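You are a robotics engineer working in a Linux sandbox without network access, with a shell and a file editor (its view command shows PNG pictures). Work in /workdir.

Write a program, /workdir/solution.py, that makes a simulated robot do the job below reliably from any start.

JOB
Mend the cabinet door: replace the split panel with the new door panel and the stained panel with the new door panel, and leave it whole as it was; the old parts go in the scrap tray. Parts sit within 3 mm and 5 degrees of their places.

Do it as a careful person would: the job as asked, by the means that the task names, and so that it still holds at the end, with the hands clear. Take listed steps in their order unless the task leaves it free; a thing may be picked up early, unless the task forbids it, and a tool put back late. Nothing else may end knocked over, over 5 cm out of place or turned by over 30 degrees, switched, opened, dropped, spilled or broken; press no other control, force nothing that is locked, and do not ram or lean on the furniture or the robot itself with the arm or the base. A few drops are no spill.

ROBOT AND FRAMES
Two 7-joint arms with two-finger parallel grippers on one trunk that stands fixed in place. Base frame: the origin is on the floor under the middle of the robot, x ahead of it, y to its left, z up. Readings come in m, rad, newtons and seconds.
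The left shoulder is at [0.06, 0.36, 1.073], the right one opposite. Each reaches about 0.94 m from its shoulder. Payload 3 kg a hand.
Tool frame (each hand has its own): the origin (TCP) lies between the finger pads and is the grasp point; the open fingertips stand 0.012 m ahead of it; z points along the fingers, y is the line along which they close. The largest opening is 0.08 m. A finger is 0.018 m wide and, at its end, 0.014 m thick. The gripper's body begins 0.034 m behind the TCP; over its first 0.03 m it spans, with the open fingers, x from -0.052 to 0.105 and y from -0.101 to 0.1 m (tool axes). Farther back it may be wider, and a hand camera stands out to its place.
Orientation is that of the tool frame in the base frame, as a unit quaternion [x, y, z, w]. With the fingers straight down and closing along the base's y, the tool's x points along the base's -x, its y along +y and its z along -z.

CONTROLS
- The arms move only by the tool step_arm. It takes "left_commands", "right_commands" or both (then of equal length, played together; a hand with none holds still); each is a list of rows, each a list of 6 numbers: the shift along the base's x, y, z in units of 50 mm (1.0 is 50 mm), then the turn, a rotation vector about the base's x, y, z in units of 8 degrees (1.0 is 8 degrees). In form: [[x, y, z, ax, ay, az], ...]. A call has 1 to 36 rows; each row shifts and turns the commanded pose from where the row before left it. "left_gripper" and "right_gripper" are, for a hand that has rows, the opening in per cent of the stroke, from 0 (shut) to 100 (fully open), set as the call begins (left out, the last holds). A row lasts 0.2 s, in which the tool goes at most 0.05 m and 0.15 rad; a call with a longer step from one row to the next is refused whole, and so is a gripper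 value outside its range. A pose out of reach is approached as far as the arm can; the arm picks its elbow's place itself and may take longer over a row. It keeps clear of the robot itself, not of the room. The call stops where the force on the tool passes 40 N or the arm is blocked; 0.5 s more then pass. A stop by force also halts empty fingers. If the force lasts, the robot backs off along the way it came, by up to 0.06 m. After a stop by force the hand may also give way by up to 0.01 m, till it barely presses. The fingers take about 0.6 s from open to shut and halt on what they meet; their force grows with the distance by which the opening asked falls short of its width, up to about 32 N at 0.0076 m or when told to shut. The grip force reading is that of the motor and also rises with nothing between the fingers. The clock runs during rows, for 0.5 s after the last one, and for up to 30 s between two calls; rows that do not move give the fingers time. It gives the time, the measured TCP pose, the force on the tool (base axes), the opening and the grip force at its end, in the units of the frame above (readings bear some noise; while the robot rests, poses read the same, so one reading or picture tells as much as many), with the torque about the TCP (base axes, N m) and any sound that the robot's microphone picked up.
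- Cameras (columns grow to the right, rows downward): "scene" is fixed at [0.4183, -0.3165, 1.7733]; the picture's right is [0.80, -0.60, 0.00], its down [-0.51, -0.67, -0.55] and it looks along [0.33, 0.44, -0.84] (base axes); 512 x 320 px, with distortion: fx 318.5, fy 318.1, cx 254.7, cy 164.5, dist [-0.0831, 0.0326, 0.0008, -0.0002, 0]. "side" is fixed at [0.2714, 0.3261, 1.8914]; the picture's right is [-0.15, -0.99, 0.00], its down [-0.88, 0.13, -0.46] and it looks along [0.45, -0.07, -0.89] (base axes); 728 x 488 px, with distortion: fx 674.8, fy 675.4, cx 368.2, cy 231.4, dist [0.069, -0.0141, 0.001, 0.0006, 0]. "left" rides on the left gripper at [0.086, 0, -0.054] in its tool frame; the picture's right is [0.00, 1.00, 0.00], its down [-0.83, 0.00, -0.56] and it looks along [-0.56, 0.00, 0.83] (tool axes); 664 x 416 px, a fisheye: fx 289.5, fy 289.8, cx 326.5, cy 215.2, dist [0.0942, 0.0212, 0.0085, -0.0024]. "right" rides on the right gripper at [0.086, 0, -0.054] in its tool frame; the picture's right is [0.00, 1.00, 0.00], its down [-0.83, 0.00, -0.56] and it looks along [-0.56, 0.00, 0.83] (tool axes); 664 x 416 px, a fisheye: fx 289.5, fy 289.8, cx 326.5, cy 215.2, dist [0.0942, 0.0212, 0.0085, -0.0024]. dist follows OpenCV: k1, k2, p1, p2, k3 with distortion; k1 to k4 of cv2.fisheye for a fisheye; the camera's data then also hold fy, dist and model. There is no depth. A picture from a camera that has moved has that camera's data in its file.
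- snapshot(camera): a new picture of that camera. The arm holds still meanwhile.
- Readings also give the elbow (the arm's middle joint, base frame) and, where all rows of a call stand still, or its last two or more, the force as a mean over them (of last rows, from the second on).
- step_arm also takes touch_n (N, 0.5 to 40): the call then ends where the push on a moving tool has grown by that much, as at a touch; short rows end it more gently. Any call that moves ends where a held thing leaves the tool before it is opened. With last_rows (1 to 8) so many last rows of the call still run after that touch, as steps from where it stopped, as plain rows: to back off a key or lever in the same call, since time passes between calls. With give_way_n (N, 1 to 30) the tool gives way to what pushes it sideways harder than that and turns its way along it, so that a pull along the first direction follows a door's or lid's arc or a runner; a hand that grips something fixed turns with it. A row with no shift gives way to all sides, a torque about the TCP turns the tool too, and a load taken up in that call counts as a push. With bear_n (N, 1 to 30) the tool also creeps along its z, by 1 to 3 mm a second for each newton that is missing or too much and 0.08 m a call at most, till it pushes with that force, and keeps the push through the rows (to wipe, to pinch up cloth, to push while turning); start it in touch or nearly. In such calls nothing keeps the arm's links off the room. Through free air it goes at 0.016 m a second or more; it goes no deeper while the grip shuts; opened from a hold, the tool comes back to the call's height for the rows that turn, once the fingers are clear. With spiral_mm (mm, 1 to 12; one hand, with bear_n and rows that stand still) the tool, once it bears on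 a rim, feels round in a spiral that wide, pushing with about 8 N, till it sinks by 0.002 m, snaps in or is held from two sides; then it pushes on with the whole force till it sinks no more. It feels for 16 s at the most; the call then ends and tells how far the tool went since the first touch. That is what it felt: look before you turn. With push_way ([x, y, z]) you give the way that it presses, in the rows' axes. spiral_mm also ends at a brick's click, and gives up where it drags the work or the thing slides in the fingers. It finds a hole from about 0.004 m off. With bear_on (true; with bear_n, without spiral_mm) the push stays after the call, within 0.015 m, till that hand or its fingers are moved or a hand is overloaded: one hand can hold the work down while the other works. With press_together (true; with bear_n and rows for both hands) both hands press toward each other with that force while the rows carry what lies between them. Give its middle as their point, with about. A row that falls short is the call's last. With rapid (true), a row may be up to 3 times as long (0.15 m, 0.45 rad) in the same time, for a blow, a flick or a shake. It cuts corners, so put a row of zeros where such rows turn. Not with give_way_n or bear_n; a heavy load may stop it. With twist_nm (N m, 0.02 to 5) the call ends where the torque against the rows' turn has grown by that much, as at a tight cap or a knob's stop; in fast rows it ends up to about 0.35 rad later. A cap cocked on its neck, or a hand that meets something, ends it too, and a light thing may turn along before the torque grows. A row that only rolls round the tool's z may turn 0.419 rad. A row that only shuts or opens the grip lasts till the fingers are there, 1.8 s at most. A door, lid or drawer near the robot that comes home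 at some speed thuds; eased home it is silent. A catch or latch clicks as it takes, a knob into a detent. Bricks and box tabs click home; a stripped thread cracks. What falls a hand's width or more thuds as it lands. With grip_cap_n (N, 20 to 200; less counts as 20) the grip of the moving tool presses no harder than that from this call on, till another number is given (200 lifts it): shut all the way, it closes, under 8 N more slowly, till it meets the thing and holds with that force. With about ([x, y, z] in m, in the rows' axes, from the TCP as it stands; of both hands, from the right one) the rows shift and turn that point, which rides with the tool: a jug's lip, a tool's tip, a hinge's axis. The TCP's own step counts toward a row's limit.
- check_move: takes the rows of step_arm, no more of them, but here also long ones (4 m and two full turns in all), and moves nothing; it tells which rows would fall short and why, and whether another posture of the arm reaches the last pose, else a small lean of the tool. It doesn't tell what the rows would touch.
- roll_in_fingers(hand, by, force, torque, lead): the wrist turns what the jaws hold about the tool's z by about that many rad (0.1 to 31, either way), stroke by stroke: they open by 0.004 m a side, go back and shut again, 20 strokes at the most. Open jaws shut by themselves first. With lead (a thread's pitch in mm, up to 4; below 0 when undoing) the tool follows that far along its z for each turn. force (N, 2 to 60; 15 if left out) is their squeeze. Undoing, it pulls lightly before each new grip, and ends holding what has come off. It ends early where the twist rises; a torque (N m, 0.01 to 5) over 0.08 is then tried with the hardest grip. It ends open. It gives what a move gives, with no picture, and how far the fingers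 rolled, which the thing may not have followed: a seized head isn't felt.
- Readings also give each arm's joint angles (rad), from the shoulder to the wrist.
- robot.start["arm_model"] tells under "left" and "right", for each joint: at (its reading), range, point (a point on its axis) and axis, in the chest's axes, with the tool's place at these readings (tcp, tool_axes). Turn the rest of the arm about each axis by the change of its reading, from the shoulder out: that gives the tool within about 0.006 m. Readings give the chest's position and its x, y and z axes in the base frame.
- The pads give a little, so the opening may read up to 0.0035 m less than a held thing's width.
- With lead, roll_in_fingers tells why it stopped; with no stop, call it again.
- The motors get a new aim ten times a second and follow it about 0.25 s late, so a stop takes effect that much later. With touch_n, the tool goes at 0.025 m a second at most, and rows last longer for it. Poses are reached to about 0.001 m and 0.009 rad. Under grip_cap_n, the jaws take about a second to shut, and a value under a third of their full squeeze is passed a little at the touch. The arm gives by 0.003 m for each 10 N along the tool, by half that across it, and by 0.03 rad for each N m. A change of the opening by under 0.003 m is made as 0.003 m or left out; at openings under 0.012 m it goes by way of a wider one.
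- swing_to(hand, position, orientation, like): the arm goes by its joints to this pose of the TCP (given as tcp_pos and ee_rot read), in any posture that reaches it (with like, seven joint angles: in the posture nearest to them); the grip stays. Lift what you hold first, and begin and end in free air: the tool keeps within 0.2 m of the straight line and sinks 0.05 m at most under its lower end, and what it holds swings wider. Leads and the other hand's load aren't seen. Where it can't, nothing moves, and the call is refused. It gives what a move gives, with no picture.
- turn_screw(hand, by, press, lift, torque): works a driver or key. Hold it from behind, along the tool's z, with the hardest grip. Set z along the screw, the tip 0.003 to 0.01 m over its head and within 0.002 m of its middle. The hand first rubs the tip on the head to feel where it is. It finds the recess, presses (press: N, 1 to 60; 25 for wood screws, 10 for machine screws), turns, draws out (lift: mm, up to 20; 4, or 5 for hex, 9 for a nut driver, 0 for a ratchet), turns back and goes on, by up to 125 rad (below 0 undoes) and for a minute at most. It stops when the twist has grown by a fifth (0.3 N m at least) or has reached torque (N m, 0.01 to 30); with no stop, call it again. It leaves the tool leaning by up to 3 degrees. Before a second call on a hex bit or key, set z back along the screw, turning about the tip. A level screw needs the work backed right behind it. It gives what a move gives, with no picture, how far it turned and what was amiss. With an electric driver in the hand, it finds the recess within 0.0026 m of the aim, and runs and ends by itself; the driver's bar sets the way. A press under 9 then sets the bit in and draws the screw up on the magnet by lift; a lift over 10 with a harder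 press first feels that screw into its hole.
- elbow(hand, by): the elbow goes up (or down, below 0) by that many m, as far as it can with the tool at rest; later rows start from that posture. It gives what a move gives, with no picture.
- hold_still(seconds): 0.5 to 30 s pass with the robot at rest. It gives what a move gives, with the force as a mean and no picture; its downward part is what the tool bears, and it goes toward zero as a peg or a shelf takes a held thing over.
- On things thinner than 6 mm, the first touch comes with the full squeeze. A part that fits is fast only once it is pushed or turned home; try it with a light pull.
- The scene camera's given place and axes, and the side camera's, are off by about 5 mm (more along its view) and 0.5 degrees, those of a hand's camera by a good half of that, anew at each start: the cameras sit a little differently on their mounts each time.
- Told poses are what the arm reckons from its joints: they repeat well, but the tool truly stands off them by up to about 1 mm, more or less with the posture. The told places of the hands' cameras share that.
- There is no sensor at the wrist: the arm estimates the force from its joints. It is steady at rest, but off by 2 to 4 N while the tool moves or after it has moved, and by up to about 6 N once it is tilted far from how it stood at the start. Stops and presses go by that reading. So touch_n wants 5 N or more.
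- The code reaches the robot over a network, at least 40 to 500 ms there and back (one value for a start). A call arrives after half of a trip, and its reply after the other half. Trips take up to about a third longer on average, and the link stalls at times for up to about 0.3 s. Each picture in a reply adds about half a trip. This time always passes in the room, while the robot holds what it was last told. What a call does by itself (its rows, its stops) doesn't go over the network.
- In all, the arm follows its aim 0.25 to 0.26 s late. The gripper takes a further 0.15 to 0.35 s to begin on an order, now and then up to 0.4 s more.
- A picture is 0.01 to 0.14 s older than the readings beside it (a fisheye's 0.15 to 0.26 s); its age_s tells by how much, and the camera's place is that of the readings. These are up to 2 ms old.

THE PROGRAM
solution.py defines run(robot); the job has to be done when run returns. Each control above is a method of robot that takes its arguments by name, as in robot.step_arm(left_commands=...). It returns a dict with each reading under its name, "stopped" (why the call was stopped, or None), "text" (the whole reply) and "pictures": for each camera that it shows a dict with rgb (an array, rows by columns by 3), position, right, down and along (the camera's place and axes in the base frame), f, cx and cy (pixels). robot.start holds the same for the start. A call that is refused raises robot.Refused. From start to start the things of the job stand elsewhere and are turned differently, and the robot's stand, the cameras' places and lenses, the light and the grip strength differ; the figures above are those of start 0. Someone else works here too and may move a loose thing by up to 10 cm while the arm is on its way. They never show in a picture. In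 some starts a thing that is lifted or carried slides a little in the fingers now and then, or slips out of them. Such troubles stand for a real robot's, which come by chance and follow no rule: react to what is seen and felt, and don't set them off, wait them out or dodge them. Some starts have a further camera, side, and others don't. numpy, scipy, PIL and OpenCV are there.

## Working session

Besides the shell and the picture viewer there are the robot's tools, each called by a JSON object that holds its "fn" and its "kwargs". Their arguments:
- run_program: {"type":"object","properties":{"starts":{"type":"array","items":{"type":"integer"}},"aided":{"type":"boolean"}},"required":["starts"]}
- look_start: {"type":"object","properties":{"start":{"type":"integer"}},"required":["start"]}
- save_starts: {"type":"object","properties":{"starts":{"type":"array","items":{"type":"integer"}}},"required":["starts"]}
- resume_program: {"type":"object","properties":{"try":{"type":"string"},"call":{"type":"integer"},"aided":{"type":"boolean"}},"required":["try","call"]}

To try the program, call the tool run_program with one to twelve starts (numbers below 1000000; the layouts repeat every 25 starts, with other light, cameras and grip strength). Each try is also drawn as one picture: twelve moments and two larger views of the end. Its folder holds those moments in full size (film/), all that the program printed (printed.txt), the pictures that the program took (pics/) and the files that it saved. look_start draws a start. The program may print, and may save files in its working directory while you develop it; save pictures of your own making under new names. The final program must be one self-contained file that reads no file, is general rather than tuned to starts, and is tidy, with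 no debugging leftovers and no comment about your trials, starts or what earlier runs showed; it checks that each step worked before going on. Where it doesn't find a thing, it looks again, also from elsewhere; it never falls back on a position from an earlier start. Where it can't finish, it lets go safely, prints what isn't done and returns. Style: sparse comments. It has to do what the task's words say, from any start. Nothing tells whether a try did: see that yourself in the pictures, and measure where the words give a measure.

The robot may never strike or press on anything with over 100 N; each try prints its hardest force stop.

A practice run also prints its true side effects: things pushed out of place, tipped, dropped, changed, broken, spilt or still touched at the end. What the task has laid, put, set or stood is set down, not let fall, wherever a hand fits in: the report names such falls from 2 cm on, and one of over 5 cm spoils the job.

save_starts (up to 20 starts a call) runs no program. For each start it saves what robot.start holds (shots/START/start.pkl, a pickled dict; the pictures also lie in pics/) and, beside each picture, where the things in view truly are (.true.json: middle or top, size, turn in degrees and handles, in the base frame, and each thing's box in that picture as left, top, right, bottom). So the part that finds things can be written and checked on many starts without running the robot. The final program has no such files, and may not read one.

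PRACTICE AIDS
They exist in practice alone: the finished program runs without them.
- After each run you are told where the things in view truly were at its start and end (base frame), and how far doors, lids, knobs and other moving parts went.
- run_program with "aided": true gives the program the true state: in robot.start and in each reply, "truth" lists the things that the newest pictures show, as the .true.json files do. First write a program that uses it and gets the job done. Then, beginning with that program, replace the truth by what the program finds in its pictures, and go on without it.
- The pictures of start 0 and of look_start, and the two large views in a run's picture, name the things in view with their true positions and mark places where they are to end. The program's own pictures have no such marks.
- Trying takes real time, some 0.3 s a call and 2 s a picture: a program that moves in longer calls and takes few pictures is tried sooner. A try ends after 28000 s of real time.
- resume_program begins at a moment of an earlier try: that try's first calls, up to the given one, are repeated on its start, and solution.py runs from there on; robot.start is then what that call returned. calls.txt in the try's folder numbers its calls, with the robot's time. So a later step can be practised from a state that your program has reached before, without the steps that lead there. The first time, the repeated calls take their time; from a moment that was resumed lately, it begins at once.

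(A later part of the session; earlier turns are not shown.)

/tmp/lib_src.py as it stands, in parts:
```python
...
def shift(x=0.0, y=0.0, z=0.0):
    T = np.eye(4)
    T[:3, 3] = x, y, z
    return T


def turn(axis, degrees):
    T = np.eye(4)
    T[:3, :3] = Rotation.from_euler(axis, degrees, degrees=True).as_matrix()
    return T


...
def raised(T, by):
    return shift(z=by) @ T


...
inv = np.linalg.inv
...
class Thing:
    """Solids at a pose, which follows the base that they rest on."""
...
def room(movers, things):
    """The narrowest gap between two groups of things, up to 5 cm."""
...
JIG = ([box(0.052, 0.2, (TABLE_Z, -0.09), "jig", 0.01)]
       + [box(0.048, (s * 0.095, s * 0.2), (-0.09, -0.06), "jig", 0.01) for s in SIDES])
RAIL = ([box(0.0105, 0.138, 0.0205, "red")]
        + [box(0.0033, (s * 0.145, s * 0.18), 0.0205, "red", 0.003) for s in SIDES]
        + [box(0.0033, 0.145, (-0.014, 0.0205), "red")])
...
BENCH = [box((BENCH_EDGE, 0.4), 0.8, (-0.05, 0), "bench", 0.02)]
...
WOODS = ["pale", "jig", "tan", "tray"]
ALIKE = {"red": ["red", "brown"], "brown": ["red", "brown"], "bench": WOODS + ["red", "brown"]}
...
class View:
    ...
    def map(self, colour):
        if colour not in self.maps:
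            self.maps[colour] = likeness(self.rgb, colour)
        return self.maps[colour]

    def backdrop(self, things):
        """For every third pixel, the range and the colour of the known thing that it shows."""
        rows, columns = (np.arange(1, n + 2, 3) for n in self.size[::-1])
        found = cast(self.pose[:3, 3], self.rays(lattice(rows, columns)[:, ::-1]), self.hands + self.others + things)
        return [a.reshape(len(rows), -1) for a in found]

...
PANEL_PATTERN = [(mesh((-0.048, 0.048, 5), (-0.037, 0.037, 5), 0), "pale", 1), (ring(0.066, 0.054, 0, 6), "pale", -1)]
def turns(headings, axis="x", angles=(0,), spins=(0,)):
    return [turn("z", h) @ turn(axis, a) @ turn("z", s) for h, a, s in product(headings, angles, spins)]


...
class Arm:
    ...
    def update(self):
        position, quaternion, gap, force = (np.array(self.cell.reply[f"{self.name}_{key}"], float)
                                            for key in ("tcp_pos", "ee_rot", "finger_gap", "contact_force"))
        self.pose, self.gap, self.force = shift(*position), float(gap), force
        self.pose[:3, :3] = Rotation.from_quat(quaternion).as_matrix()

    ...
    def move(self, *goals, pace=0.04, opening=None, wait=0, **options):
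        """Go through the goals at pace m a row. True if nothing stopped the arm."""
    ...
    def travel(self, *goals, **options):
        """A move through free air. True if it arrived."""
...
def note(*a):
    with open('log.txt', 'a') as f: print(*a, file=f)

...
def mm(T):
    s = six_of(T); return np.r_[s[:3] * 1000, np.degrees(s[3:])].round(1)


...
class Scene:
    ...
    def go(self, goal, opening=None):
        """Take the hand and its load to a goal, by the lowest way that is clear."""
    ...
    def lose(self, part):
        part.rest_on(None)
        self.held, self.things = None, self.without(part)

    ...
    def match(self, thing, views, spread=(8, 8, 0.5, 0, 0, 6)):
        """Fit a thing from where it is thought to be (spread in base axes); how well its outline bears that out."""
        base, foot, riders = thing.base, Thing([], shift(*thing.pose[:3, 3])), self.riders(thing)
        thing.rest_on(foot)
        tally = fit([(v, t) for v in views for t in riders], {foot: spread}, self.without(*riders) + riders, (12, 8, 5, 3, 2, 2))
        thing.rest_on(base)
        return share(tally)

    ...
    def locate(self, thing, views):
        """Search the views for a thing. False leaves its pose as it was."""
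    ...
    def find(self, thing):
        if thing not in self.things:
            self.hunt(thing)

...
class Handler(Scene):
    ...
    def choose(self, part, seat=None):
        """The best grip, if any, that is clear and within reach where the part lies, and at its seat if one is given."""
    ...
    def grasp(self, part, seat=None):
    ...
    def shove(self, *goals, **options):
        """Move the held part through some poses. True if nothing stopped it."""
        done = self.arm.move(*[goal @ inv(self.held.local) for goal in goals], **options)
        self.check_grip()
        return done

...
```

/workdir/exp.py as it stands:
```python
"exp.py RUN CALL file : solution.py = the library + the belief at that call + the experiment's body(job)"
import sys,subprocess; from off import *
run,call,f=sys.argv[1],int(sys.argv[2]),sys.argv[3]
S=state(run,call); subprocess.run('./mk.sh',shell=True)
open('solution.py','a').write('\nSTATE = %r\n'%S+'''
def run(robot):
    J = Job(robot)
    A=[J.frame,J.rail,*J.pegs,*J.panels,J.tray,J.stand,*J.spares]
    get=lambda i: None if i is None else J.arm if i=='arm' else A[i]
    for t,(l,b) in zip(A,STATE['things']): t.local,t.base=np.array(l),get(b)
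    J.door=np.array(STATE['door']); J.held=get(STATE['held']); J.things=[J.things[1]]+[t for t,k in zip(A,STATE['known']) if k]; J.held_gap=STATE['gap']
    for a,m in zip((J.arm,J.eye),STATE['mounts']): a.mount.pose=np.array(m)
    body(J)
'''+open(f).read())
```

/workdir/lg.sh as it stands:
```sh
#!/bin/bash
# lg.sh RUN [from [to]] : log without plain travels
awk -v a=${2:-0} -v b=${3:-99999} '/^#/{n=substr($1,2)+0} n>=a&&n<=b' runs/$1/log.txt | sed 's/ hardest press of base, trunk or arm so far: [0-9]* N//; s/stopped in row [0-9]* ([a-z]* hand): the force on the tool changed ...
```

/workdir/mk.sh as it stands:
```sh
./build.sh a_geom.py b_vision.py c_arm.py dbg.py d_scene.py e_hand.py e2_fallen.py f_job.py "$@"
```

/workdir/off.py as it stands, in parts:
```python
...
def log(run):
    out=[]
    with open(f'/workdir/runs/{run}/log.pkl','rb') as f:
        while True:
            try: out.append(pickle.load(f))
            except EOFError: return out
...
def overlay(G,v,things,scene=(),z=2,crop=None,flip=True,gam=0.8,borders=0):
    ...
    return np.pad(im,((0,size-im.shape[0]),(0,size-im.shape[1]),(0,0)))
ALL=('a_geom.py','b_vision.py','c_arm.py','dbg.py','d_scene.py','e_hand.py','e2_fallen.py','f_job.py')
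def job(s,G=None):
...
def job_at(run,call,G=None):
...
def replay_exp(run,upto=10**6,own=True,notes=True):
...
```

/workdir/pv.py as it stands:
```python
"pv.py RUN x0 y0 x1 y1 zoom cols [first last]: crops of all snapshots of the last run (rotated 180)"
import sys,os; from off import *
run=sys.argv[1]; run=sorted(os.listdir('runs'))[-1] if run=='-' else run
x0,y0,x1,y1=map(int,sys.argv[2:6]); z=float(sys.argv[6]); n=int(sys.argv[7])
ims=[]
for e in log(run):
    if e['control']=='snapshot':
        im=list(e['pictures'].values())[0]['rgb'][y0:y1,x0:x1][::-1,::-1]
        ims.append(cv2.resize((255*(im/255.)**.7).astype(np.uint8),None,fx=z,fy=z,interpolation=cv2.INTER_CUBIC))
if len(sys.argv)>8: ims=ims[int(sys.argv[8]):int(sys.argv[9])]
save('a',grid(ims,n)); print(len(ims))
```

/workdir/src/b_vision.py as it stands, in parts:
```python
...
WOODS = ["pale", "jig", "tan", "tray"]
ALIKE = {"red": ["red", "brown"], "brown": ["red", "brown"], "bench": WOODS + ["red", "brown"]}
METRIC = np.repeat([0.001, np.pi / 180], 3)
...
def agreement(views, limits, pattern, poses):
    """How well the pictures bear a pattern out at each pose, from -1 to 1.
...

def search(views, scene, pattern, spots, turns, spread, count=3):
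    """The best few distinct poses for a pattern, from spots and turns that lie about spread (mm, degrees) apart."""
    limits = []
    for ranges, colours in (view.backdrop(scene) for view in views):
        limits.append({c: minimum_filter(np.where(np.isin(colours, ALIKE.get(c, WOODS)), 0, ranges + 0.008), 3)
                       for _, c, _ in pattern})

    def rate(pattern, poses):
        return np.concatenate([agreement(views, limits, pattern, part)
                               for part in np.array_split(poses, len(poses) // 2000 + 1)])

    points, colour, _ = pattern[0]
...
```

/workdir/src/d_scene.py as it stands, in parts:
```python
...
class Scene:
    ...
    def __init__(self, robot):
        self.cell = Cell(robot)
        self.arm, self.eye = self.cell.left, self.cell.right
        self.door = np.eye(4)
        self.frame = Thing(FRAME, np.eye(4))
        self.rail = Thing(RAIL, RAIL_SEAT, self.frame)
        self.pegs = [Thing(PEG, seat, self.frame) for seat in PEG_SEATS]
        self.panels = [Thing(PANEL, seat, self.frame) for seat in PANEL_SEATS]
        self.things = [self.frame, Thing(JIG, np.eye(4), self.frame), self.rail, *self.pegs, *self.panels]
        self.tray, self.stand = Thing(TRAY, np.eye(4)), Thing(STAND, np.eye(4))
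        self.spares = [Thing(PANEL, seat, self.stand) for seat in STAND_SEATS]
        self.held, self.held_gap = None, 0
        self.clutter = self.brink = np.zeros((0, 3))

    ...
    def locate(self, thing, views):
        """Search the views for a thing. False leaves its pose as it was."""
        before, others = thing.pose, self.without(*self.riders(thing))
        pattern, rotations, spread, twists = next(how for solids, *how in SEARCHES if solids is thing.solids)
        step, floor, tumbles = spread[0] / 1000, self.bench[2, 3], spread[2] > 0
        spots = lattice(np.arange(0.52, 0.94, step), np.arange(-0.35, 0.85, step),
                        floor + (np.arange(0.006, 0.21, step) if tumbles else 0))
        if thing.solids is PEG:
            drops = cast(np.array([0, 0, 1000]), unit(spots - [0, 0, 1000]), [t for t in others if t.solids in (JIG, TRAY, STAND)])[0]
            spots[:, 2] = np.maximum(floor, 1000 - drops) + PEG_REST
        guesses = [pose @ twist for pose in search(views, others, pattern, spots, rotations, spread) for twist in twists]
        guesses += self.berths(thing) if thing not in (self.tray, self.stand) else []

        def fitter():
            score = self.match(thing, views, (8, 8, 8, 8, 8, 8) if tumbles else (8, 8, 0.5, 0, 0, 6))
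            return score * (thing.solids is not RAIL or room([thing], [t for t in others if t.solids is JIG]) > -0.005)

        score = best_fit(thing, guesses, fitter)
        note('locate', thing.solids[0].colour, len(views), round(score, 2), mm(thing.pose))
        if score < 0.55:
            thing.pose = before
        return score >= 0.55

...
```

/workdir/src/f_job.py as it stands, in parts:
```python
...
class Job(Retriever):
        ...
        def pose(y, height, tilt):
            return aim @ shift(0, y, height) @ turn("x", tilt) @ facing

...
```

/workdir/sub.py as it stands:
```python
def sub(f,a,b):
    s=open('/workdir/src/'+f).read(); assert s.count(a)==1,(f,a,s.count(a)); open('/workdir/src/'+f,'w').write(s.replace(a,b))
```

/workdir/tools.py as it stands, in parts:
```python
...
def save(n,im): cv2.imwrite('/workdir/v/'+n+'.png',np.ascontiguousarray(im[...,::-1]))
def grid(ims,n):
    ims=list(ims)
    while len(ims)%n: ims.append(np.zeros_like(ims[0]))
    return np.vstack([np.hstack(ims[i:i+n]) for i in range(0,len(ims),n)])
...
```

{"fn": "run_program", "kwargs": {"starts": [0,1,2,3,4,5,6,7], "aided": true}}

```text
start 0: the program ran to its end; ended at 174 s after 78 calls; force stops 0; side effects: door split was dropped, not set down; picture: runs/046_start0/film.png
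truly, at the start (base frame, m): door rail middle [0.71, 0.29, 0.911], turned -90.0 degrees; door panel middle [0.708, 0.621, 0.802], turned -108.0 degrees; door panel middle [0.765, 0.603, 0.802], turned -108.0 degrees; door panel middle [0.71, 0.189, 0.841], turned -90.0 degrees; walnut peg middle [0.7, 0.449, 0.911], turned -90.0 degrees; walnut peg middle [0.7, 0.131, 0.911], turned -90.0 degrees; split panel middle [0.71, 0.391, 0.841], turned -90.0 degrees; stained panel middle [0.71, 0.29, 0.841], turned -90.0 degrees; scrap tray inside top [0.727, -0.075, 0.746], turned -102.0 degrees; panelled door frame middle [0.71, 0.29, 0.842], turned -90.0 degrees; panel stand middle [0.737, 0.612, 0.764], turned -108.0 degrees
truly, at the end (base frame, m): door rail middle [0.586, 0.29, 0.761], turned -90.0 degrees; door panel middle [0.708, 0.621, 0.802], turned -108.0 degrees; door panel middle [0.765, 0.603, 0.802], turned -108.0 degrees; door panel middle [0.71, 0.189, 0.841], turned -90.0 degrees; walnut peg middle [0.631, 0.406, 0.747], turned -90.0 degrees; walnut peg middle [0.631, 0.173, 0.747], turned -91.0 degrees; split panel middle [0.893, 0.076, 0.746], turned -82.0 degrees; stained panel middle [0.71, 0.29, 0.841], turned -90.0 degrees; scrap tray inside top [0.727, -0.075, 0.746], turned -102.0 degrees; panelled door frame middle [0.71, 0.29, 0.842], turned -90.0 degrees; scrap tray middle [0.727, -0.075, 0.757], turned -102.0 degrees
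Not done: scrap the split panel, because a fallen part is out of reach.

start 1: the program ran to its end; ended at 163 s after 77 calls; force stops 0; side effects: door split on the floor; door split was dropped, not set down; picture: runs/046_start1/film.png
truly, at the start (base frame, m): door rail middle [0.71, 0.29, 0.911], turned -90.0 degrees; door panel middle [0.723, 0.619, 0.802], turned -105.0 degrees; door panel middle [0.781, 0.603, 0.802], turned -105.0 degrees; door panel middle [0.71, 0.189, 0.841], turned -90.0 degrees; walnut peg middle [0.7, 0.449, 0.911], turned -90.0 degrees; walnut peg middle [0.7, 0.131, 0.911], turned -90.0 degrees; split panel middle [0.71, 0.391, 0.841], turned -90.0 degrees; stained panel middle [0.71, 0.29, 0.841], turned -90.0 degrees; scrap tray inside top [0.72, -0.099, 0.746], turned -108.0 degrees; scrap tray middle [0.72, -0.099, 0.757], turned -108.0 degrees
truly, at the end (base frame, m): door rail middle [0.587, 0.288, 0.761], turned -90.0 degrees; door panel middle [0.723, 0.619, 0.802], turned -105.0 degrees; door panel middle [0.781, 0.603, 0.802], turned -105.0 degrees; door panel middle [0.71, 0.188, 0.841], turned -90.0 degrees; walnut peg middle [0.63, 0.411, 0.747], turned -90.0 degrees; walnut peg middle [0.63, 0.171, 0.747], turned -90.0 degrees; split panel middle [-0.106, 0.772, 0.006], turned 18.0 degrees; stained panel middle [0.71, 0.289, 0.841], turned -90.0 degrees; scrap tray inside top [0.72, -0.099, 0.746], turned -108.0 degrees; panelled door frame middle [0.71, 0.289, 0.842], turned -90.0 degrees; scrap tray middle [0.72, -0.099, 0.757], turned -108.0 degrees

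start 2: the program ran to its end; ended at 179 s after 77 calls; force stops 0; side effects: door split was dropped, not set down; picture: runs/046_start2/film.png
truly, at the start (base frame, m): door rail middle [0.71, 0.29, 0.911], turned -90.0 degrees; door panel middle [0.688, 0.573, 0.802], turned -105.0 degrees; door panel middle [0.746, 0.557, 0.802], turned -105.0 degrees; door panel middle [0.71, 0.189, 0.841], turned -90.0 degrees; walnut peg middle [0.7, 0.449, 0.911], turned -90.0 degrees; walnut peg middle [0.7, 0.131, 0.911], turned -90.0 degrees; split panel middle [0.71, 0.391, 0.841], turned -90.0 degrees; stained panel middle [0.71, 0.29, 0.841], turned -90.0 degrees; scrap tray inside top [0.702, -0.037, 0.746], turned -107.0 degrees; scrap tray middle [0.702, -0.037, 0.757], turned -107.0 degrees; panelled door frame middle [0.71, 0.29, 0.842], turned -90.0 degrees; leaflet middle [0.958, -0.017, 0.873], turned -90.0 degrees
truly, at the end (base frame, m): door rail middle [0.587, 0.291, 0.761], turned -90.0 degrees; door panel middle [0.688, 0.573, 0.802], turned -105.0 degrees; door panel middle [0.746, 0.557, 0.802], turned -105.0 degrees; door panel middle [0.71, 0.189, 0.841], turned -90.0 degrees; walnut peg middle [0.629, 0.408, 0.747], turned -90.0 degrees; walnut peg middle [0.631, 0.168, 0.747], turned -91.0 degrees; split panel middle [0.746, -0.01, 0.766], turned 126.0 degrees; stained panel middle [0.71, 0.29, 0.841], turned -90.0 degrees; scrap tray inside top [0.706, -0.043, 0.746], turned -104.0 degrees; panelled door frame middle [0.71, 0.291, 0.842], turned -90.0 degrees; scrap tray middle [0.706, -0.043, 0.757], turned -104.0 degrees; leaflet middle [0.958, -0.017, 0.873], turned -90.0 degrees

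start 3: the program ran to its end; ended at 161 s after 77 calls; force stops 0; side effects: door split was dropped, not set down; picture: runs/046_start3/film.png
truly, at the start (base frame, m): door rail middle [0.71, 0.29, 0.911], turned -90.0 degrees; door panel middle [0.685, 0.587, 0.802], turned -69.0 degrees; door panel middle [0.741, 0.609, 0.802], turned -69.0 degrees; door panel middle [0.71, 0.189, 0.841], turned -90.0 degrees; walnut peg middle [0.7, 0.449, 0.911], turned -90.0 degrees; walnut peg middle [0.7, 0.131, 0.911], turned -90.0 degrees; split panel middle [0.71, 0.391, 0.841], turned -90.0 degrees; stained panel middle [0.71, 0.29, 0.841], turned -90.0 degrees; scrap tray inside top [0.712, -0.067, 0.746], turned -117.0 degrees; scrap tray middle [0.712, -0.067, 0.757], turned -117.0 degrees; panelled door frame middle [0.71, 0.29, 0.842], turned -90.0 degrees
truly, at the end (base frame, m): door rail middle [0.587, 0.291, 0.761], turned -90.0 degrees; door panel middle [0.685, 0.587, 0.802], turned -69.0 degrees; door panel middle [0.741, 0.609, 0.802], turned -69.0 degrees; door panel middle [0.71, 0.189, 0.841], turned -90.0 degrees; walnut peg middle [0.631, 0.407, 0.747], turned -90.0 degrees; walnut peg middle [0.63, 0.168, 0.747], turned -90.0 degrees; split panel middle [0.908, 0.185, 0.746], turned -117.0 degrees; stained panel middle [0.71, 0.29, 0.841], turned -90.0 degrees; scrap tray inside top [0.712, -0.067, 0.746], turned -117.0 degrees; panelled door frame middle [0.71, 0.29, 0.842], turned -90.0 degrees; panel stand middle [0.713, 0.598, 0.764], turned -69.0 degrees
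Not done: scrap the split panel, because a fallen part is out of reach.

start 4: the program ran to its end; ended at 227 s after 95 calls; force stops 0; side effects: none; picture: runs/046_start4/film.png
truly, at the start (base frame, m): door rail middle [0.71, 0.24, 0.911], turned -90.0 degrees; door panel middle [0.631, 0.537, 0.802], turned -119.0 degrees; door panel middle [0.684, 0.509, 0.802], turned -119.0 degrees; door panel middle [0.71, 0.139, 0.841], turned -90.0 degrees; walnut peg middle [0.7, 0.399, 0.911], turned -90.0 degrees; walnut peg middle [0.7, 0.081, 0.911], turned -90.0 degrees; split panel middle [0.71, 0.341, 0.841], turned -90.0 degrees; stained panel middle [0.71, 0.24, 0.841], turned -90.0 degrees; scrap tray inside top [0.745, -0.09, 0.746], turned -82.0 degrees
truly, at the end (base frame, m): door rail middle [0.587, 0.241, 0.761], turned -90.0 degrees; door panel middle [0.631, 0.537, 0.802], turned -119.0 degrees; door panel middle [0.684, 0.509, 0.802], turned -119.0 degrees; door panel middle [0.71, 0.139, 0.841], turned -90.0 degrees; walnut peg middle [0.632, 0.362, 0.747], turned -90.0 degrees; walnut peg middle [0.629, 0.124, 0.747], turned -90.0 degrees; split panel middle [0.772, -0.088, 0.752], turned 96.0 degrees; stained panel middle [0.71, 0.24, 0.841], turned -90.0 degrees; scrap tray inside top [0.745, -0.09, 0.746], turned -82.0 degrees; scrap tray middle [0.745, -0.09, 0.757], turned -82.0 degrees; leaflet middle [0.991, -0.071, 0.873], turned -89.0 degrees; panelled door frame middle [0.71, 0.24, 0.842], turned -90.0 degrees

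start 5: the program ran to its end; ended at 176 s after 76 calls; force stops 0; side effects: door split was dropped, not set down; picture: runs/046_start5/film.png
truly, at the start (base frame, m): door rail middle [0.71, 0.29, 0.911], turned -90.0 degrees; door panel middle [0.639, 0.554, 0.802], turned -78.0 degrees; door panel middle [0.698, 0.566, 0.802], turned -78.0 degrees; door panel middle [0.71, 0.189, 0.841], turned -90.0 degrees; walnut peg middle [0.7, 0.449, 0.911], turned -90.0 degrees; walnut peg middle [0.7, 0.131, 0.911], turned -90.0 degrees; split panel middle [0.71, 0.391, 0.841], turned -90.0 degrees; stained panel middle [0.71, 0.29, 0.841], turned -90.0 degrees; scrap tray inside top [0.789, -0.047, 0.746], turned -75.0 degrees; panel stand middle [0.668, 0.56, 0.764], turned -78.0 degrees; panelled door frame middle [0.71, 0.29, 0.842], turned -90.0 degrees
truly, at the end (base frame, m): door rail middle [0.584, 0.289, 0.761], turned -94.0 degrees; door panel middle [0.639, 0.554, 0.802], turned -78.0 degrees; door panel middle [0.698, 0.566, 0.802], turned -78.0 degrees; door panel middle [0.71, 0.189, 0.841], turned -90.0 degrees; walnut peg middle [0.631, 0.367, 0.747], turned -90.0 degrees; walnut peg middle [0.634, 0.223, 0.747], turned -104.0 degrees; split panel middle [0.628, 0.152, 0.764], turned 1.0 degrees; stained panel middle [0.71, 0.29, 0.841], turned -90.0 degrees; scrap tray inside top [0.789, -0.047, 0.746], turned -75.0 degrees; panelled door frame middle [0.71, 0.29, 0.842], turned -90.0 degrees; scrap tray middle [0.789, -0.047, 0.757], turned -75.0 degrees
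Not done: scrap the split panel, because a fallen part is out of reach.

start 6: the program ran to its end; ended at 163 s after 77 calls; force stops 0; side effects: door split was dropped, not set down; picture: runs/046_start6/film.png
truly, at the start (base frame, m): door rail middle [0.71, 0.29, 0.911], turned -90.0 degrees; door panel middle [0.646, 0.574, 0.802], turned -61.0 degrees; door panel middle [0.698, 0.603, 0.802], turned -61.0 degrees; door panel middle [0.71, 0.189, 0.841], turned -90.0 degrees; walnut peg middle [0.7, 0.449, 0.911], turned -90.0 degrees; walnut peg middle [0.7, 0.131, 0.911], turned -90.0 degrees; split panel middle [0.71, 0.391, 0.841], turned -90.0 degrees; stained panel middle [0.71, 0.29, 0.841], turned -90.0 degrees; scrap tray inside top [0.692, -0.076, 0.746], turned -73.0 degrees; panel stand middle [0.672, 0.588, 0.764], turned -61.0 degrees; panelled door frame middle [0.71, 0.29, 0.842], turned -90.0 degrees
truly, at the end (base frame, m): door rail middle [0.564, 0.295, 0.761], turned -100.0 degrees; door panel middle [0.646, 0.574, 0.802], turned -61.0 degrees; door panel middle [0.698, 0.603, 0.802], turned -61.0 degrees; door panel middle [0.71, 0.19, 0.841], turned -90.0 degrees; walnut peg middle [0.629, 0.407, 0.747], turned -90.0 degrees; walnut peg middle [0.643, 0.135, 0.747], turned 166.0 degrees; split panel middle [0.605, 0.199, 0.749], turned 166.0 degrees; stained panel middle [0.71, 0.291, 0.841], turned -90.0 degrees; scrap tray inside top [0.692, -0.076, 0.746], turned -73.0 degrees; panelled door frame middle [0.71, 0.291, 0.842], turned -90.0 degrees; scrap tray middle [0.692, -0.076, 0.757], turned -73.0 degrees; leaflet middle [0.951, -0.02, 0.873], turned -83.0 degrees
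Not done: scrap the split panel, because a fallen part is out of reach.

start 7: the program ran to its end; ended at 185 s after 76 calls; force stops 0; side effects: door split was dropped, not set down; picture: runs/046_start7/film.png
truly, at the start (base frame, m): door rail middle [0.71, 0.29, 0.911], turned -90.0 degrees; door panel middle [0.648, 0.61, 0.802], turned -71.0 degrees; door panel middle [0.705, 0.629, 0.802], turned -71.0 degrees; door panel middle [0.71, 0.189, 0.841], turned -90.0 degrees; walnut peg middle [0.7, 0.449, 0.911], turned -90.0 degrees; walnut peg middle [0.7, 0.131, 0.911], turned -90.0 degrees; split panel middle [0.71, 0.391, 0.841], turned -90.0 degrees; stained panel middle [0.71, 0.29, 0.841], turned -90.0 degrees; scrap tray inside top [0.723, -0.094, 0.746], turned -103.0 degrees; scrap tray middle [0.723, -0.094, 0.757], turned -103.0 degrees; panelled door frame middle [0.71, 0.29, 0.842], turned -90.0 degrees
truly, at the end (base frame, m): door rail middle [0.582, 0.291, 0.761], turned -88.0 degrees; door panel middle [0.648, 0.61, 0.802], turned -71.0 degrees; door panel middle [0.705, 0.629, 0.802], turned -71.0 degrees; door panel middle [0.71, 0.189, 0.841], turned -90.0 degrees; walnut peg middle [0.635, 0.439, 0.747], turned 123.0 degrees; walnut peg middle [0.63, 0.172, 0.747], turned -90.0 degrees; split panel middle [0.644, 0.344, 0.765], turned -160.0 degrees; stained panel middle [0.71, 0.29, 0.841], turned -90.0 degrees; scrap tray inside top [0.723, -0.094, 0.746], turned -103.0 degrees; panelled door frame middle [0.71, 0.291, 0.842], turned -90.0 degrees; panel stand middle [0.677, 0.619, 0.764], turned -71.0 degrees
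Not done: scrap the split panel, because a fallen part is out of reach.
```

```bash
cd /workdir; for s in 0 1 2 3 4 5 6 7; do echo == $s; grep -h "^DROP\|^locate\|^MISS" runs/046_start$s/log.txt | grep -v "locate t\|locate scrap" | sed 's/  */ /g' | cut -c1-120; done; for r in 021_start33 030_start59 030_start36 016_start1 021_start28; do grep -h "held thing" runs/$r/log.txt | sed 's/  */ /g' | cut -c1-260; done
```

```text
== 0
DROP scrap the split panel [0.6438, -0.0158, 0.8987] 0.0
MISS scrap a part slipped out of the fingers
locate pale 3 0.89 [893.7 75.2 745.4 -6. 92.9 6. ]
== 1
DROP scrap the split panel [0.6772, 0.1589, 1.0487] 0.0
MISS scrap a part slipped out of the fingers
locate pale 3 0.68 [ 732.7 -155.7 744.3 13.3 89.2 -13.7]
== 2
DROP scrap the split panel [0.6438, -0.0263, 0.8969] 0.0
MISS scrap a part slipped out of the fingers
locate pale 3 0.87 [745.1 -9.9 765.3 -23.1 70.6 31.3]
== 3
DROP scrap the split panel [0.685, 0.2218, 1.0477] 0.0
MISS scrap a part slipped out of the fingers
locate pale 3 0.92 [ 908.7 184.1 745.7 -110.2 29. 115.4]
== 4
DROP scrap the split panel [0.7097, 0.3226, 1.0338] 0.0
MISS scrap a part slipped out of the fingers
locate pale 3 0.9 [710.4 341.1 838.9 -0.2 -0.2 -0.2]
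== 5
DROP scrap the split panel [0.665, 0.1023, 1.0484] 0.0
MISS scrap a part slipped out of the fingers
locate pale 3 0.87 [626.7 151.7 762.6 81.5 44.8 -43. ]
== 6
DROP scrap the split panel [0.6539, 0.0472, 1.0484] 0.0
MISS scrap a part slipped out of the fingers
locate pale 3 0.94 [604.9 200.1 748.5 -66.2 70.5 50. ]
== 7
DROP scrap the split panel [0.6943, 0.2771, 1.0492] 0.0
MISS scrap a part slipped out of the fingers
locate pale 3 0.84 [644.1 344.7 762.3 -90.4 31.2 60.8]
#67 144s travel:586<go:734<approach:867 l [0.7455, -0.0867, 1.0129] F [1.3, -0.6, -1.9] g 0.0 heard: thud, thud stopped in row 30 (left hand): the held thing left the tool; the commanded pose is now the measured one
#68 134s travel:586<go:734<approach:867 l [0.7892, 0.0073, 1.0488] F [-0.7, -0.5, -0.3] g 0.0 heard: thud stopped in row 25 (left hand): the held thing left the tool; the commanded pose is now the measured one
#70 138s travel:586<go:734<approach:867 l [0.7424, -0.0326, 1.0625] F [0.2, 3.9, 0.9] g 0.0 heard: thud stopped in row 13 (left hand): the held thing left the tool; the commanded pose is now the measured one
#128 306s travel:553<go:672<bring:865 l [0.5875, 0.2861, 0.8881] F [1.4, 1.9, -1.2] g 0.0 stopped in row 4 (left hand): the held thing left the tool; the commanded pose is now the measured one
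#149 373s travel:586<go:734<bring:1015 l [0.5868, 0.2887, 0.9047] F [-0.4, 1.2, -0.3] g 0.0 stopped in row 5 (left hand): the held thing left the tool; the commanded pose is now the measured one
```

```bash
cd /workdir && python3 - <<'EOF'
from off import *
ims=[]
for s in (1,2,5,6,7,4):
    L=log('046_start%d'%s); sn=[e for e in L if e['control']=='snapshot' and any('hunt' in w for w in e['where'])]
    im=list(sn[0]['pictures'].values())[0]['rgb'][::-1,::-1]
    ims.append(np.ascontiguousarray(im[60:416,60:620]))
save('a',grid(ims,2))
EOF
```

```text
(no output)
```

View /workdir/v/a.png

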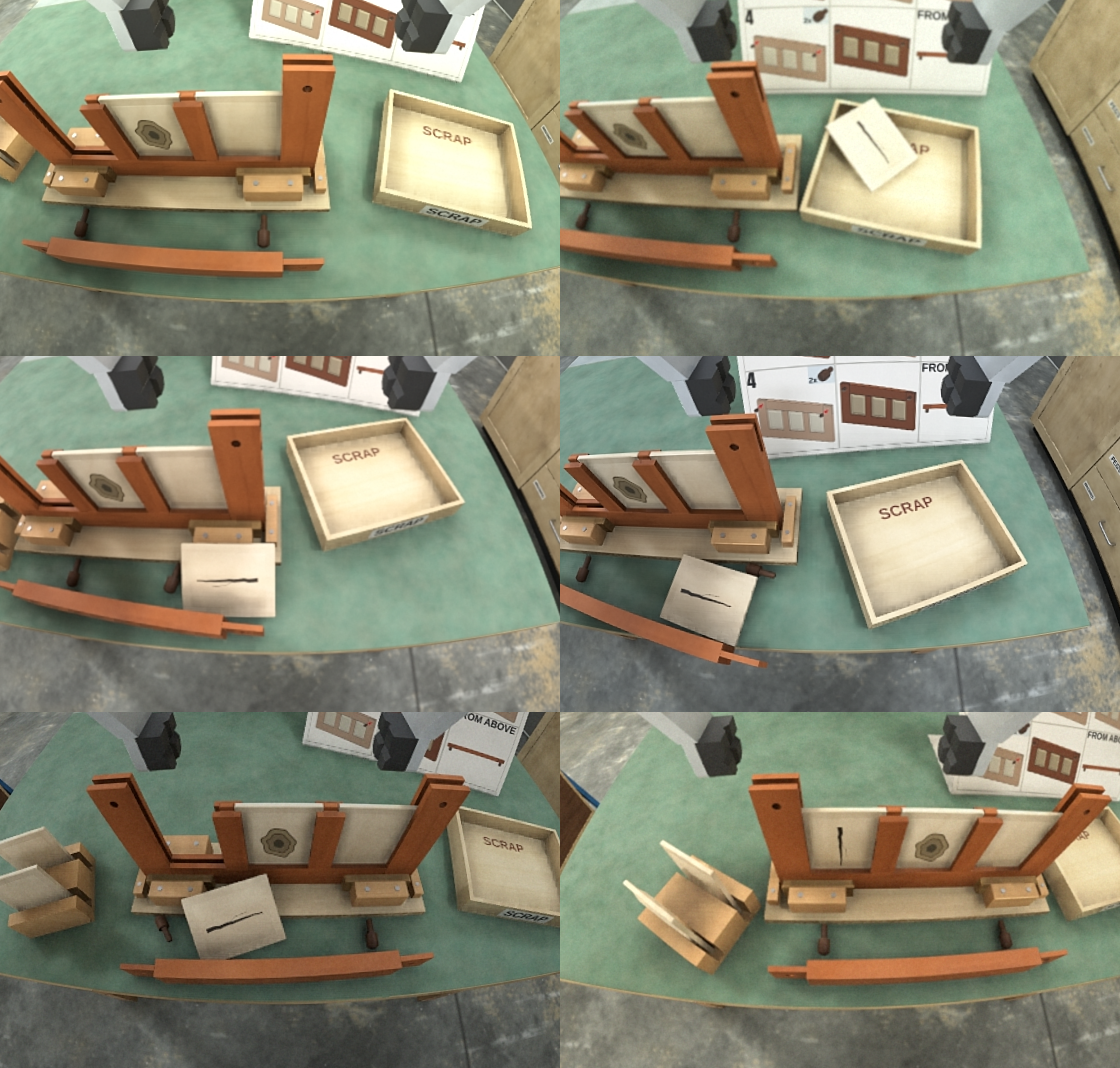

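```bash
cd /workdir && cat > ex/low1.py <<'EOF'
def body(J):
    p = J.held; arm = J.arm
    def corridor(y, x=-0.072, z=0.03, lean=30):
        local = min((J.held.local @ T for T in turns((0, 180), "x", (0, 180))), key=lambda T: T[2, 2] - T[0, 1])
        return J.bench @ shift(x, y, z) @ turn('y', -lean) @ shift(z=0.0545) @ inv(local)
    J.go(shift(-0.07, 0, 0.912 - arm.aim[2, 3]) @ arm.aim)
    for y0 in (0.1, 0.0, -0.08):
        try:
            J.go(raised(corridor(y0 + 0.02), 0.05))
            J.go(corridor(y0 + 0.02))
            arm.move(corridor(y0 - 0.1), opening=0.02, pace=0.03)
            note('DROP', mm(arm.pose), arm.gap)
            J.lose(p)
            arm.travel(arm.aim @ shift(z=-0.06), pace=0.02)
            J.find(p)
            note('choose', J.choose(p) is not None, mm(p.pose), 'slope', np.degrees(np.arccos(abs(p.pose[2, 0]))).round())
            J.grasp(p)
            note('joints', J.cell.reply['left_joint angles'])
            J.shove(raised(p.pose, 0.06), pace=0.006)
        except Trouble as t:
            note('TROUBLE', t, J.cell.reply['left_joint angles']); return
EOF
python3 exp.py 030_start37 68 ex/low1.py
```

```text
replay ended Stop(68)
```

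{"fn": "resume_program", "kwargs": {"try": "030_start37", "call": 68, "aided": true}}

```text
start 37: the program ran to its end; ended at 188 s after 12 calls; force stops 0; side effects: none; picture: runs/047_start37/film.png
truly, at the start (base frame, m): door rail middle [0.71, 0.29, 0.911], turned -90.0 degrees; door panel middle [0.71, 0.595, 0.802], turned -112.0 degrees; door panel middle [0.766, 0.573, 0.802], turned -112.0 degrees; door panel middle [0.71, 0.189, 0.841], turned -90.0 degrees; walnut peg middle [0.7, 0.449, 0.911], turned -90.0 degrees; walnut peg middle [0.7, 0.131, 0.911], turned -90.0 degrees; split panel middle [0.71, 0.391, 0.841], turned -90.0 degrees; stained panel middle [0.71, 0.29, 0.841], turned -90.0 degrees; scrap tray inside top [0.739, -0.066, 0.746], turned -80.0 degrees; scrap tray middle [0.739, -0.066, 0.757], turned -80.0 degrees
truly, at the end (base frame, m): door rail middle [0.587, 0.289, 0.761], turned -90.0 degrees; door panel middle [0.71, 0.595, 0.802], turned -112.0 degrees; door panel middle [0.766, 0.573, 0.802], turned -112.0 degrees; door panel middle [0.71, 0.188, 0.841], turned -90.0 degrees; walnut peg middle [0.61, 0.424, 0.747], turned 19.0 degrees; walnut peg middle [0.631, 0.172, 0.747], turned -90.0 degrees; split panel middle [0.612, 0.382, 0.777], turned 90.0 degrees; stained panel middle [0.71, 0.289, 0.841], turned -90.0 degrees; scrap tray inside top [0.739, -0.066, 0.746], turned -80.0 degrees; panelled door frame middle [0.71, 0.289, 0.842], turned -90.0 degrees; panel stand middle [0.738, 0.584, 0.764], turned -112.0 degrees
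```

```bash
cd /workdir && ./lg.sh $(ls runs | tail -1) | head -70; python3 pv.py - 60 0 620 356 0.8 3
```

```text
#5 170s body l [0.5977, 0.31, 0.8404] F [1.8, -1.3, 0.9] g 0.02
DROP [597.7 310. 840.4 109.8 110.6 30. ] 0.02
#6 173s travel<body l [0.5681, 0.3103, 0.8925] F [2.3, -0.2, 2.4] g 0.02
locate pale 3 0.56 [643.2 381.7 753.3 -3.7 128.7 -2.4]
choose False [643.2 381.7 753.3 -2. -51.3 3.1] slope 39.0
TROUBLE a part lies where the fingers cannot take it [1.133, 0.476, -1.243, 1.89, 0.503, 1.138, -1.693]
3
```

View /workdir/v/a.png

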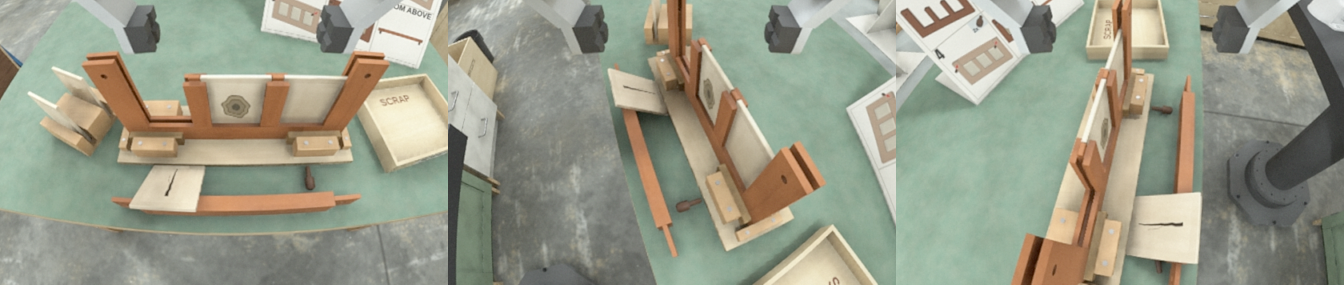

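```bash
cd /workdir && python3 - <<'EOF'
from sub import sub
sub('b_vision.py','''def search(views, scene, pattern, spots, turns, spread, count=3):''','''def search(views, scene, pattern, spots, turns, spread, floor=0.0, count=3):''')
sub('b_vision.py','''        return np.concatenate([agreement(views, limits, pattern, part)
                               for part in np.array_split(poses, len(poses) // 2000 + 1)])
''','''        sunk = np.maximum(floor - (poses[:, 2, :3] @ pattern[0][0].T).min(1) - poses[:, 2, 3], 0)
        return np.concatenate([agreement(views, limits, pattern, part)
                               for part in np.array_split(poses, len(poses) // 2000 + 1)]) - 20 * sunk
''')
sub('d_scene.py','''search(views, others, pattern, spots, rotations, spread)''','''search(views, others, pattern, spots, rotations, spread, floor)''')
sub('d_scene.py','''            return score * (thing.solids is not RAIL or room([thing], [t for t in others if t.solids is JIG]) > -0.005)
''','''            return score * (not tumbles or room([thing], [self.jig, Thing(BENCH, self.bench)]) > -0.005)
''')
sub('d_scene.py','''        self.things = [self.frame, Thing(JIG, np.eye(4), self.frame), self.rail''','''        self.jig = Thing(JIG, np.eye(4), self.frame)
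        self.things = [self.frame, self.jig, self.rail''')
EOF
cat > /tmp/t30.py <<'EOF'
import sys,time; sys.path.insert(0,'/workdir')
from off import *
G,J=replay_exp('047_start37',own=False)
EOF
python3 /tmp/t30.py
```

```text
replay ended Miss('the arm did not get where it was sent')
```

```bash
cd /workdir && cat >> off.py <<'EOF'
def hunt_views(G,J,run,which=None):
    "the hunt's views of a run, for a Job J that holds the belief"
    L=log(run); out=[]; last=None
    for i,e in enumerate(L):
        if e['control']!='snapshot': last=e
        elif any(w.startswith('hunt') for w in e['where']):
            J.cell.reply={**J.cell.reply,**last}; J.cell.left.update(); J.cell.right.update()
            arm=getattr(J.cell,e['args']['camera']); other=J.cell.right if arm is J.cell.left else J.cell.left
            out.append(G['View'](e['pictures'][arm.name],arm.mount,arm.gap,G['hand_things'](other.pose,other.gap)))
    return out
EOF
cat > /tmp/t30.py <<'EOF'
import sys,time; sys.path.insert(0,'/workdir')
from off import *
G,J=job_at('030_start37',68); globals().update({k:v for k,v in G.items() if not k.startswith('__')})
p=J.held; J.lose(p); V=hunt_views(G,J,'047_start37')
t=time.time(); print(J.locate(p,V), time.time()-t)
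print(J.choose(p))
save('a',grid([overlay(G,v,[p],J.things,z=1.2,crop=(100,0,600,300)) for v in V],2))
EOF
python3 /tmp/t30.py
```

```text
replay ended Stop(68)
locate pale 3 0.5 [ 725.7 -109.5  757.7   -4.    87.2   21.1]
False 10.048676013946533
(array([[-0.    ,  1.    ,  0.    ,  0.    ],
       [ 1.    ,  0.    , -0.    ,  0.    ],
       [-0.    ,  0.    , -1.    ,  0.0275],
       [ 0.    ,  0.    ,  0.    ,  1.    ]]), 0.012)
```

```bash
cd /workdir && cat > /tmp/t30.py <<'EOF'
import sys,time; sys.path.insert(0,'/workdir')
from off import *
G,J=job_at('030_start37',68); globals().update({k:v for k,v in G.items() if not k.startswith('__')})
p=J.held; J.lose(p); V=hunt_views(G,J,'047_start37')
p.pose=shift(.612,.382,.777)@turn('y',-54)
print(J.match(p,V,(8,8,8,8,8,8)),mm(p.pose))
limits=[]
for ranges, colours in (view.backdrop(J.things) for view in V):
    limits.append({c: minimum_filter(np.where(np.isin(colours, ALIKE.get(c, WOODS)), 0, ranges + 0.008), 3) for c in ['pale']})
P=p.pose@inv(turn('y',90))
print(agreement(V,limits,PANEL_PATTERN,P[None]),[agreement(V,limits,[q],P[None]) for q in PANEL_PATTERN])
ims=[overlay(G,v,[p],J.things,z=1.3,crop=(150,0,600,250),borders=4) for v in V]
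ims+=[cv2.resize(np.repeat((255*v.map('pale')).astype(np.uint8)[0:250,150:600,None],3,2),None,fx=1.3,fy=1.3)[::-1,::-1] for v in V]
save('a',grid(ims,3))
EOF
python3 /tmp/t30.py
```

```text
replay ended Stop(68)
0.8397932816537468 [613.2 381.9 774.9   0.  -48.7   0.4]
[0.728739] [array([0.92156067]), array([0.66446512])]
```

View /workdir/v/a.png

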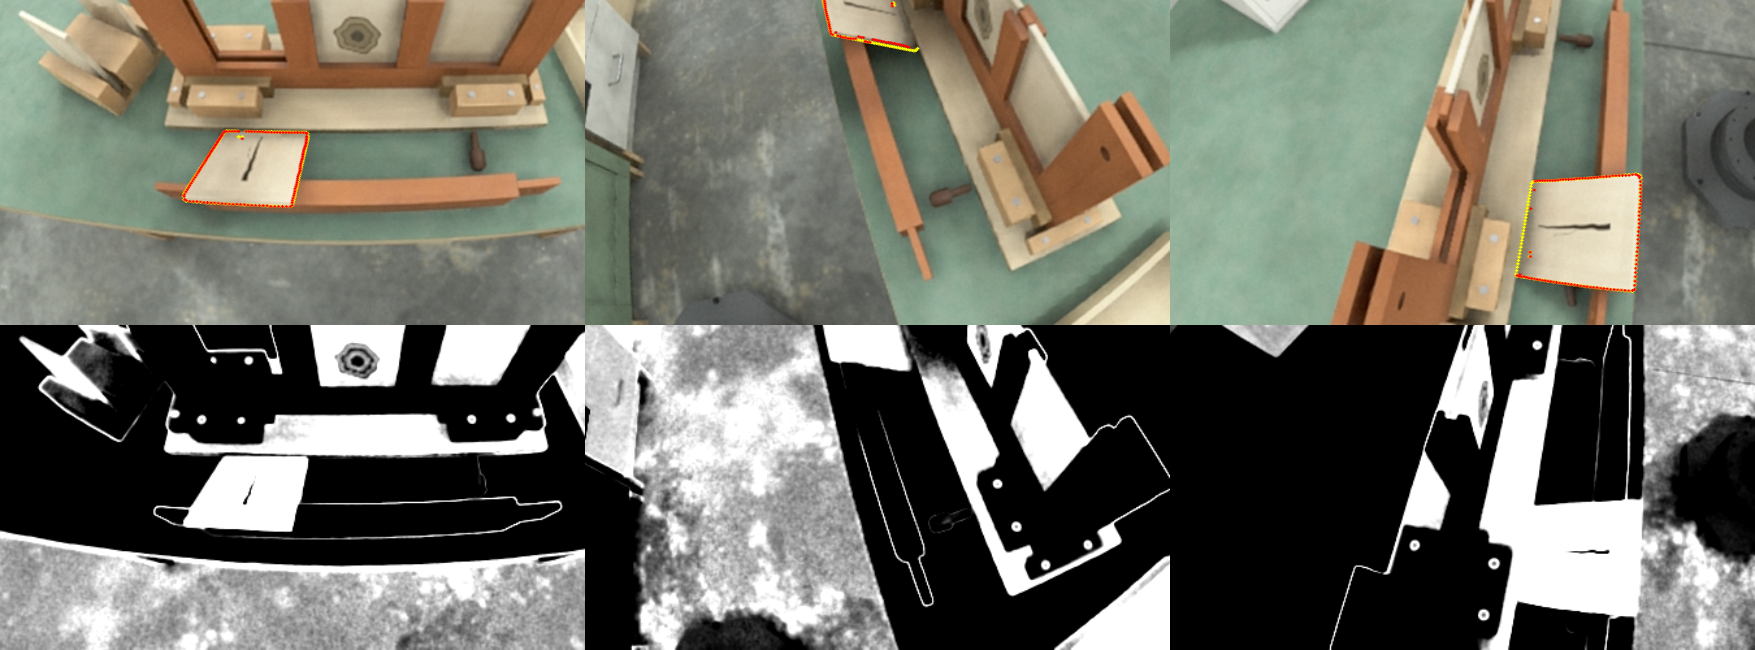

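```bash
cd /workdir && python3 - <<'EOF'
from sub import sub
sub('b_vision.py','''ALIKE = {"red": ["red", "brown"], "brown": ["red", "brown"], "bench": WOODS + ["red", "brown"]}''',
'''# Backdrops that a colour cannot be told from; "" is the floor.
ALIKE = {"red": ["red", "brown"], "brown": ["red", "brown"], "bench": WOODS + ["red", "brown"], "pale": WOODS + [""]}''')
sub('d_scene.py','''        guesses = [pose @ twist for pose in search(views, others, pattern, spots, rotations, spread, floor) for twist in twists]
''','''        bench = Thing(BENCH, self.bench)
        guesses = [pose @ twist for pose in search(views, others + [bench], pattern, spots, rotations, spread, floor) for twist in twists]
''')
sub('d_scene.py','''[self.jig, Thing(BENCH, self.bench)]''','''[self.jig, bench]''')
EOF
cat > /tmp/t31.py <<'EOF'
import sys,time; sys.path.insert(0,'/workdir')
from off import *
G,J=job_at('030_start37',68); globals().update({k:v for k,v in G.items() if not k.startswith('__')})
p=J.held; J.lose(p); V=hunt_views(G,J,'047_start37')
t=time.time(); print(J.locate(p,V), round(time.time()-t), J.choose(p) is not None)
for s in (0,1,2,3,4,5,6,7):
    r='046_start%d'%s; L=log(r); n=[i for i,e in enumerate(L) if e['args'].get('left_gripper')==0 and 'dropping' in ' '.join(e['where'])][0]
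    G,J=job_at(r,62,G); p=J.panels[0]; J.lose(p); V=hunt_views(G,J,r)[:3]
    t=time.time(); print(s,J.locate(p,V), round(time.time()-t))
EOF
python3 /tmp/t31.py 2>&1 | grep -v "^replay"
```

```text
locate pale 3 0.82 [613.2 381.9 774.8  -0.4 131.3   0. ]
True 8 False
locate pale 3 0.89 [ 893.7   75.2  745.3  120.1    8.3 -126.6]
0 True 7
locate pale 3 0.68 [ 732.7 -155.7  744.3   13.3   89.2  -13.7]
1 True 9
locate pale 3 0.87 [745.1  -9.9 765.3 -23.1  70.6  31.4]
2 True 9
locate pale 3 0.93 [908.  184.4 746.3  20.1  91.1 -22.7]
3 True 5
locate pale 3 0.88 [710.4 341.2 838.9  -0.1  -0.2  -0.1]
4 True 6
locate pale 3 0.89 [626.7 151.7 762.5 -82.4  43.4  45.1]
5 True 7
locate pale 3 0.95 [604.9 200.2 748.5 -66.   70.7  50.2]
6 True 5
locate pale 3 0.88 [644.  344.8 762.5  71.1  57.2 -29.6]
7 True 7
```

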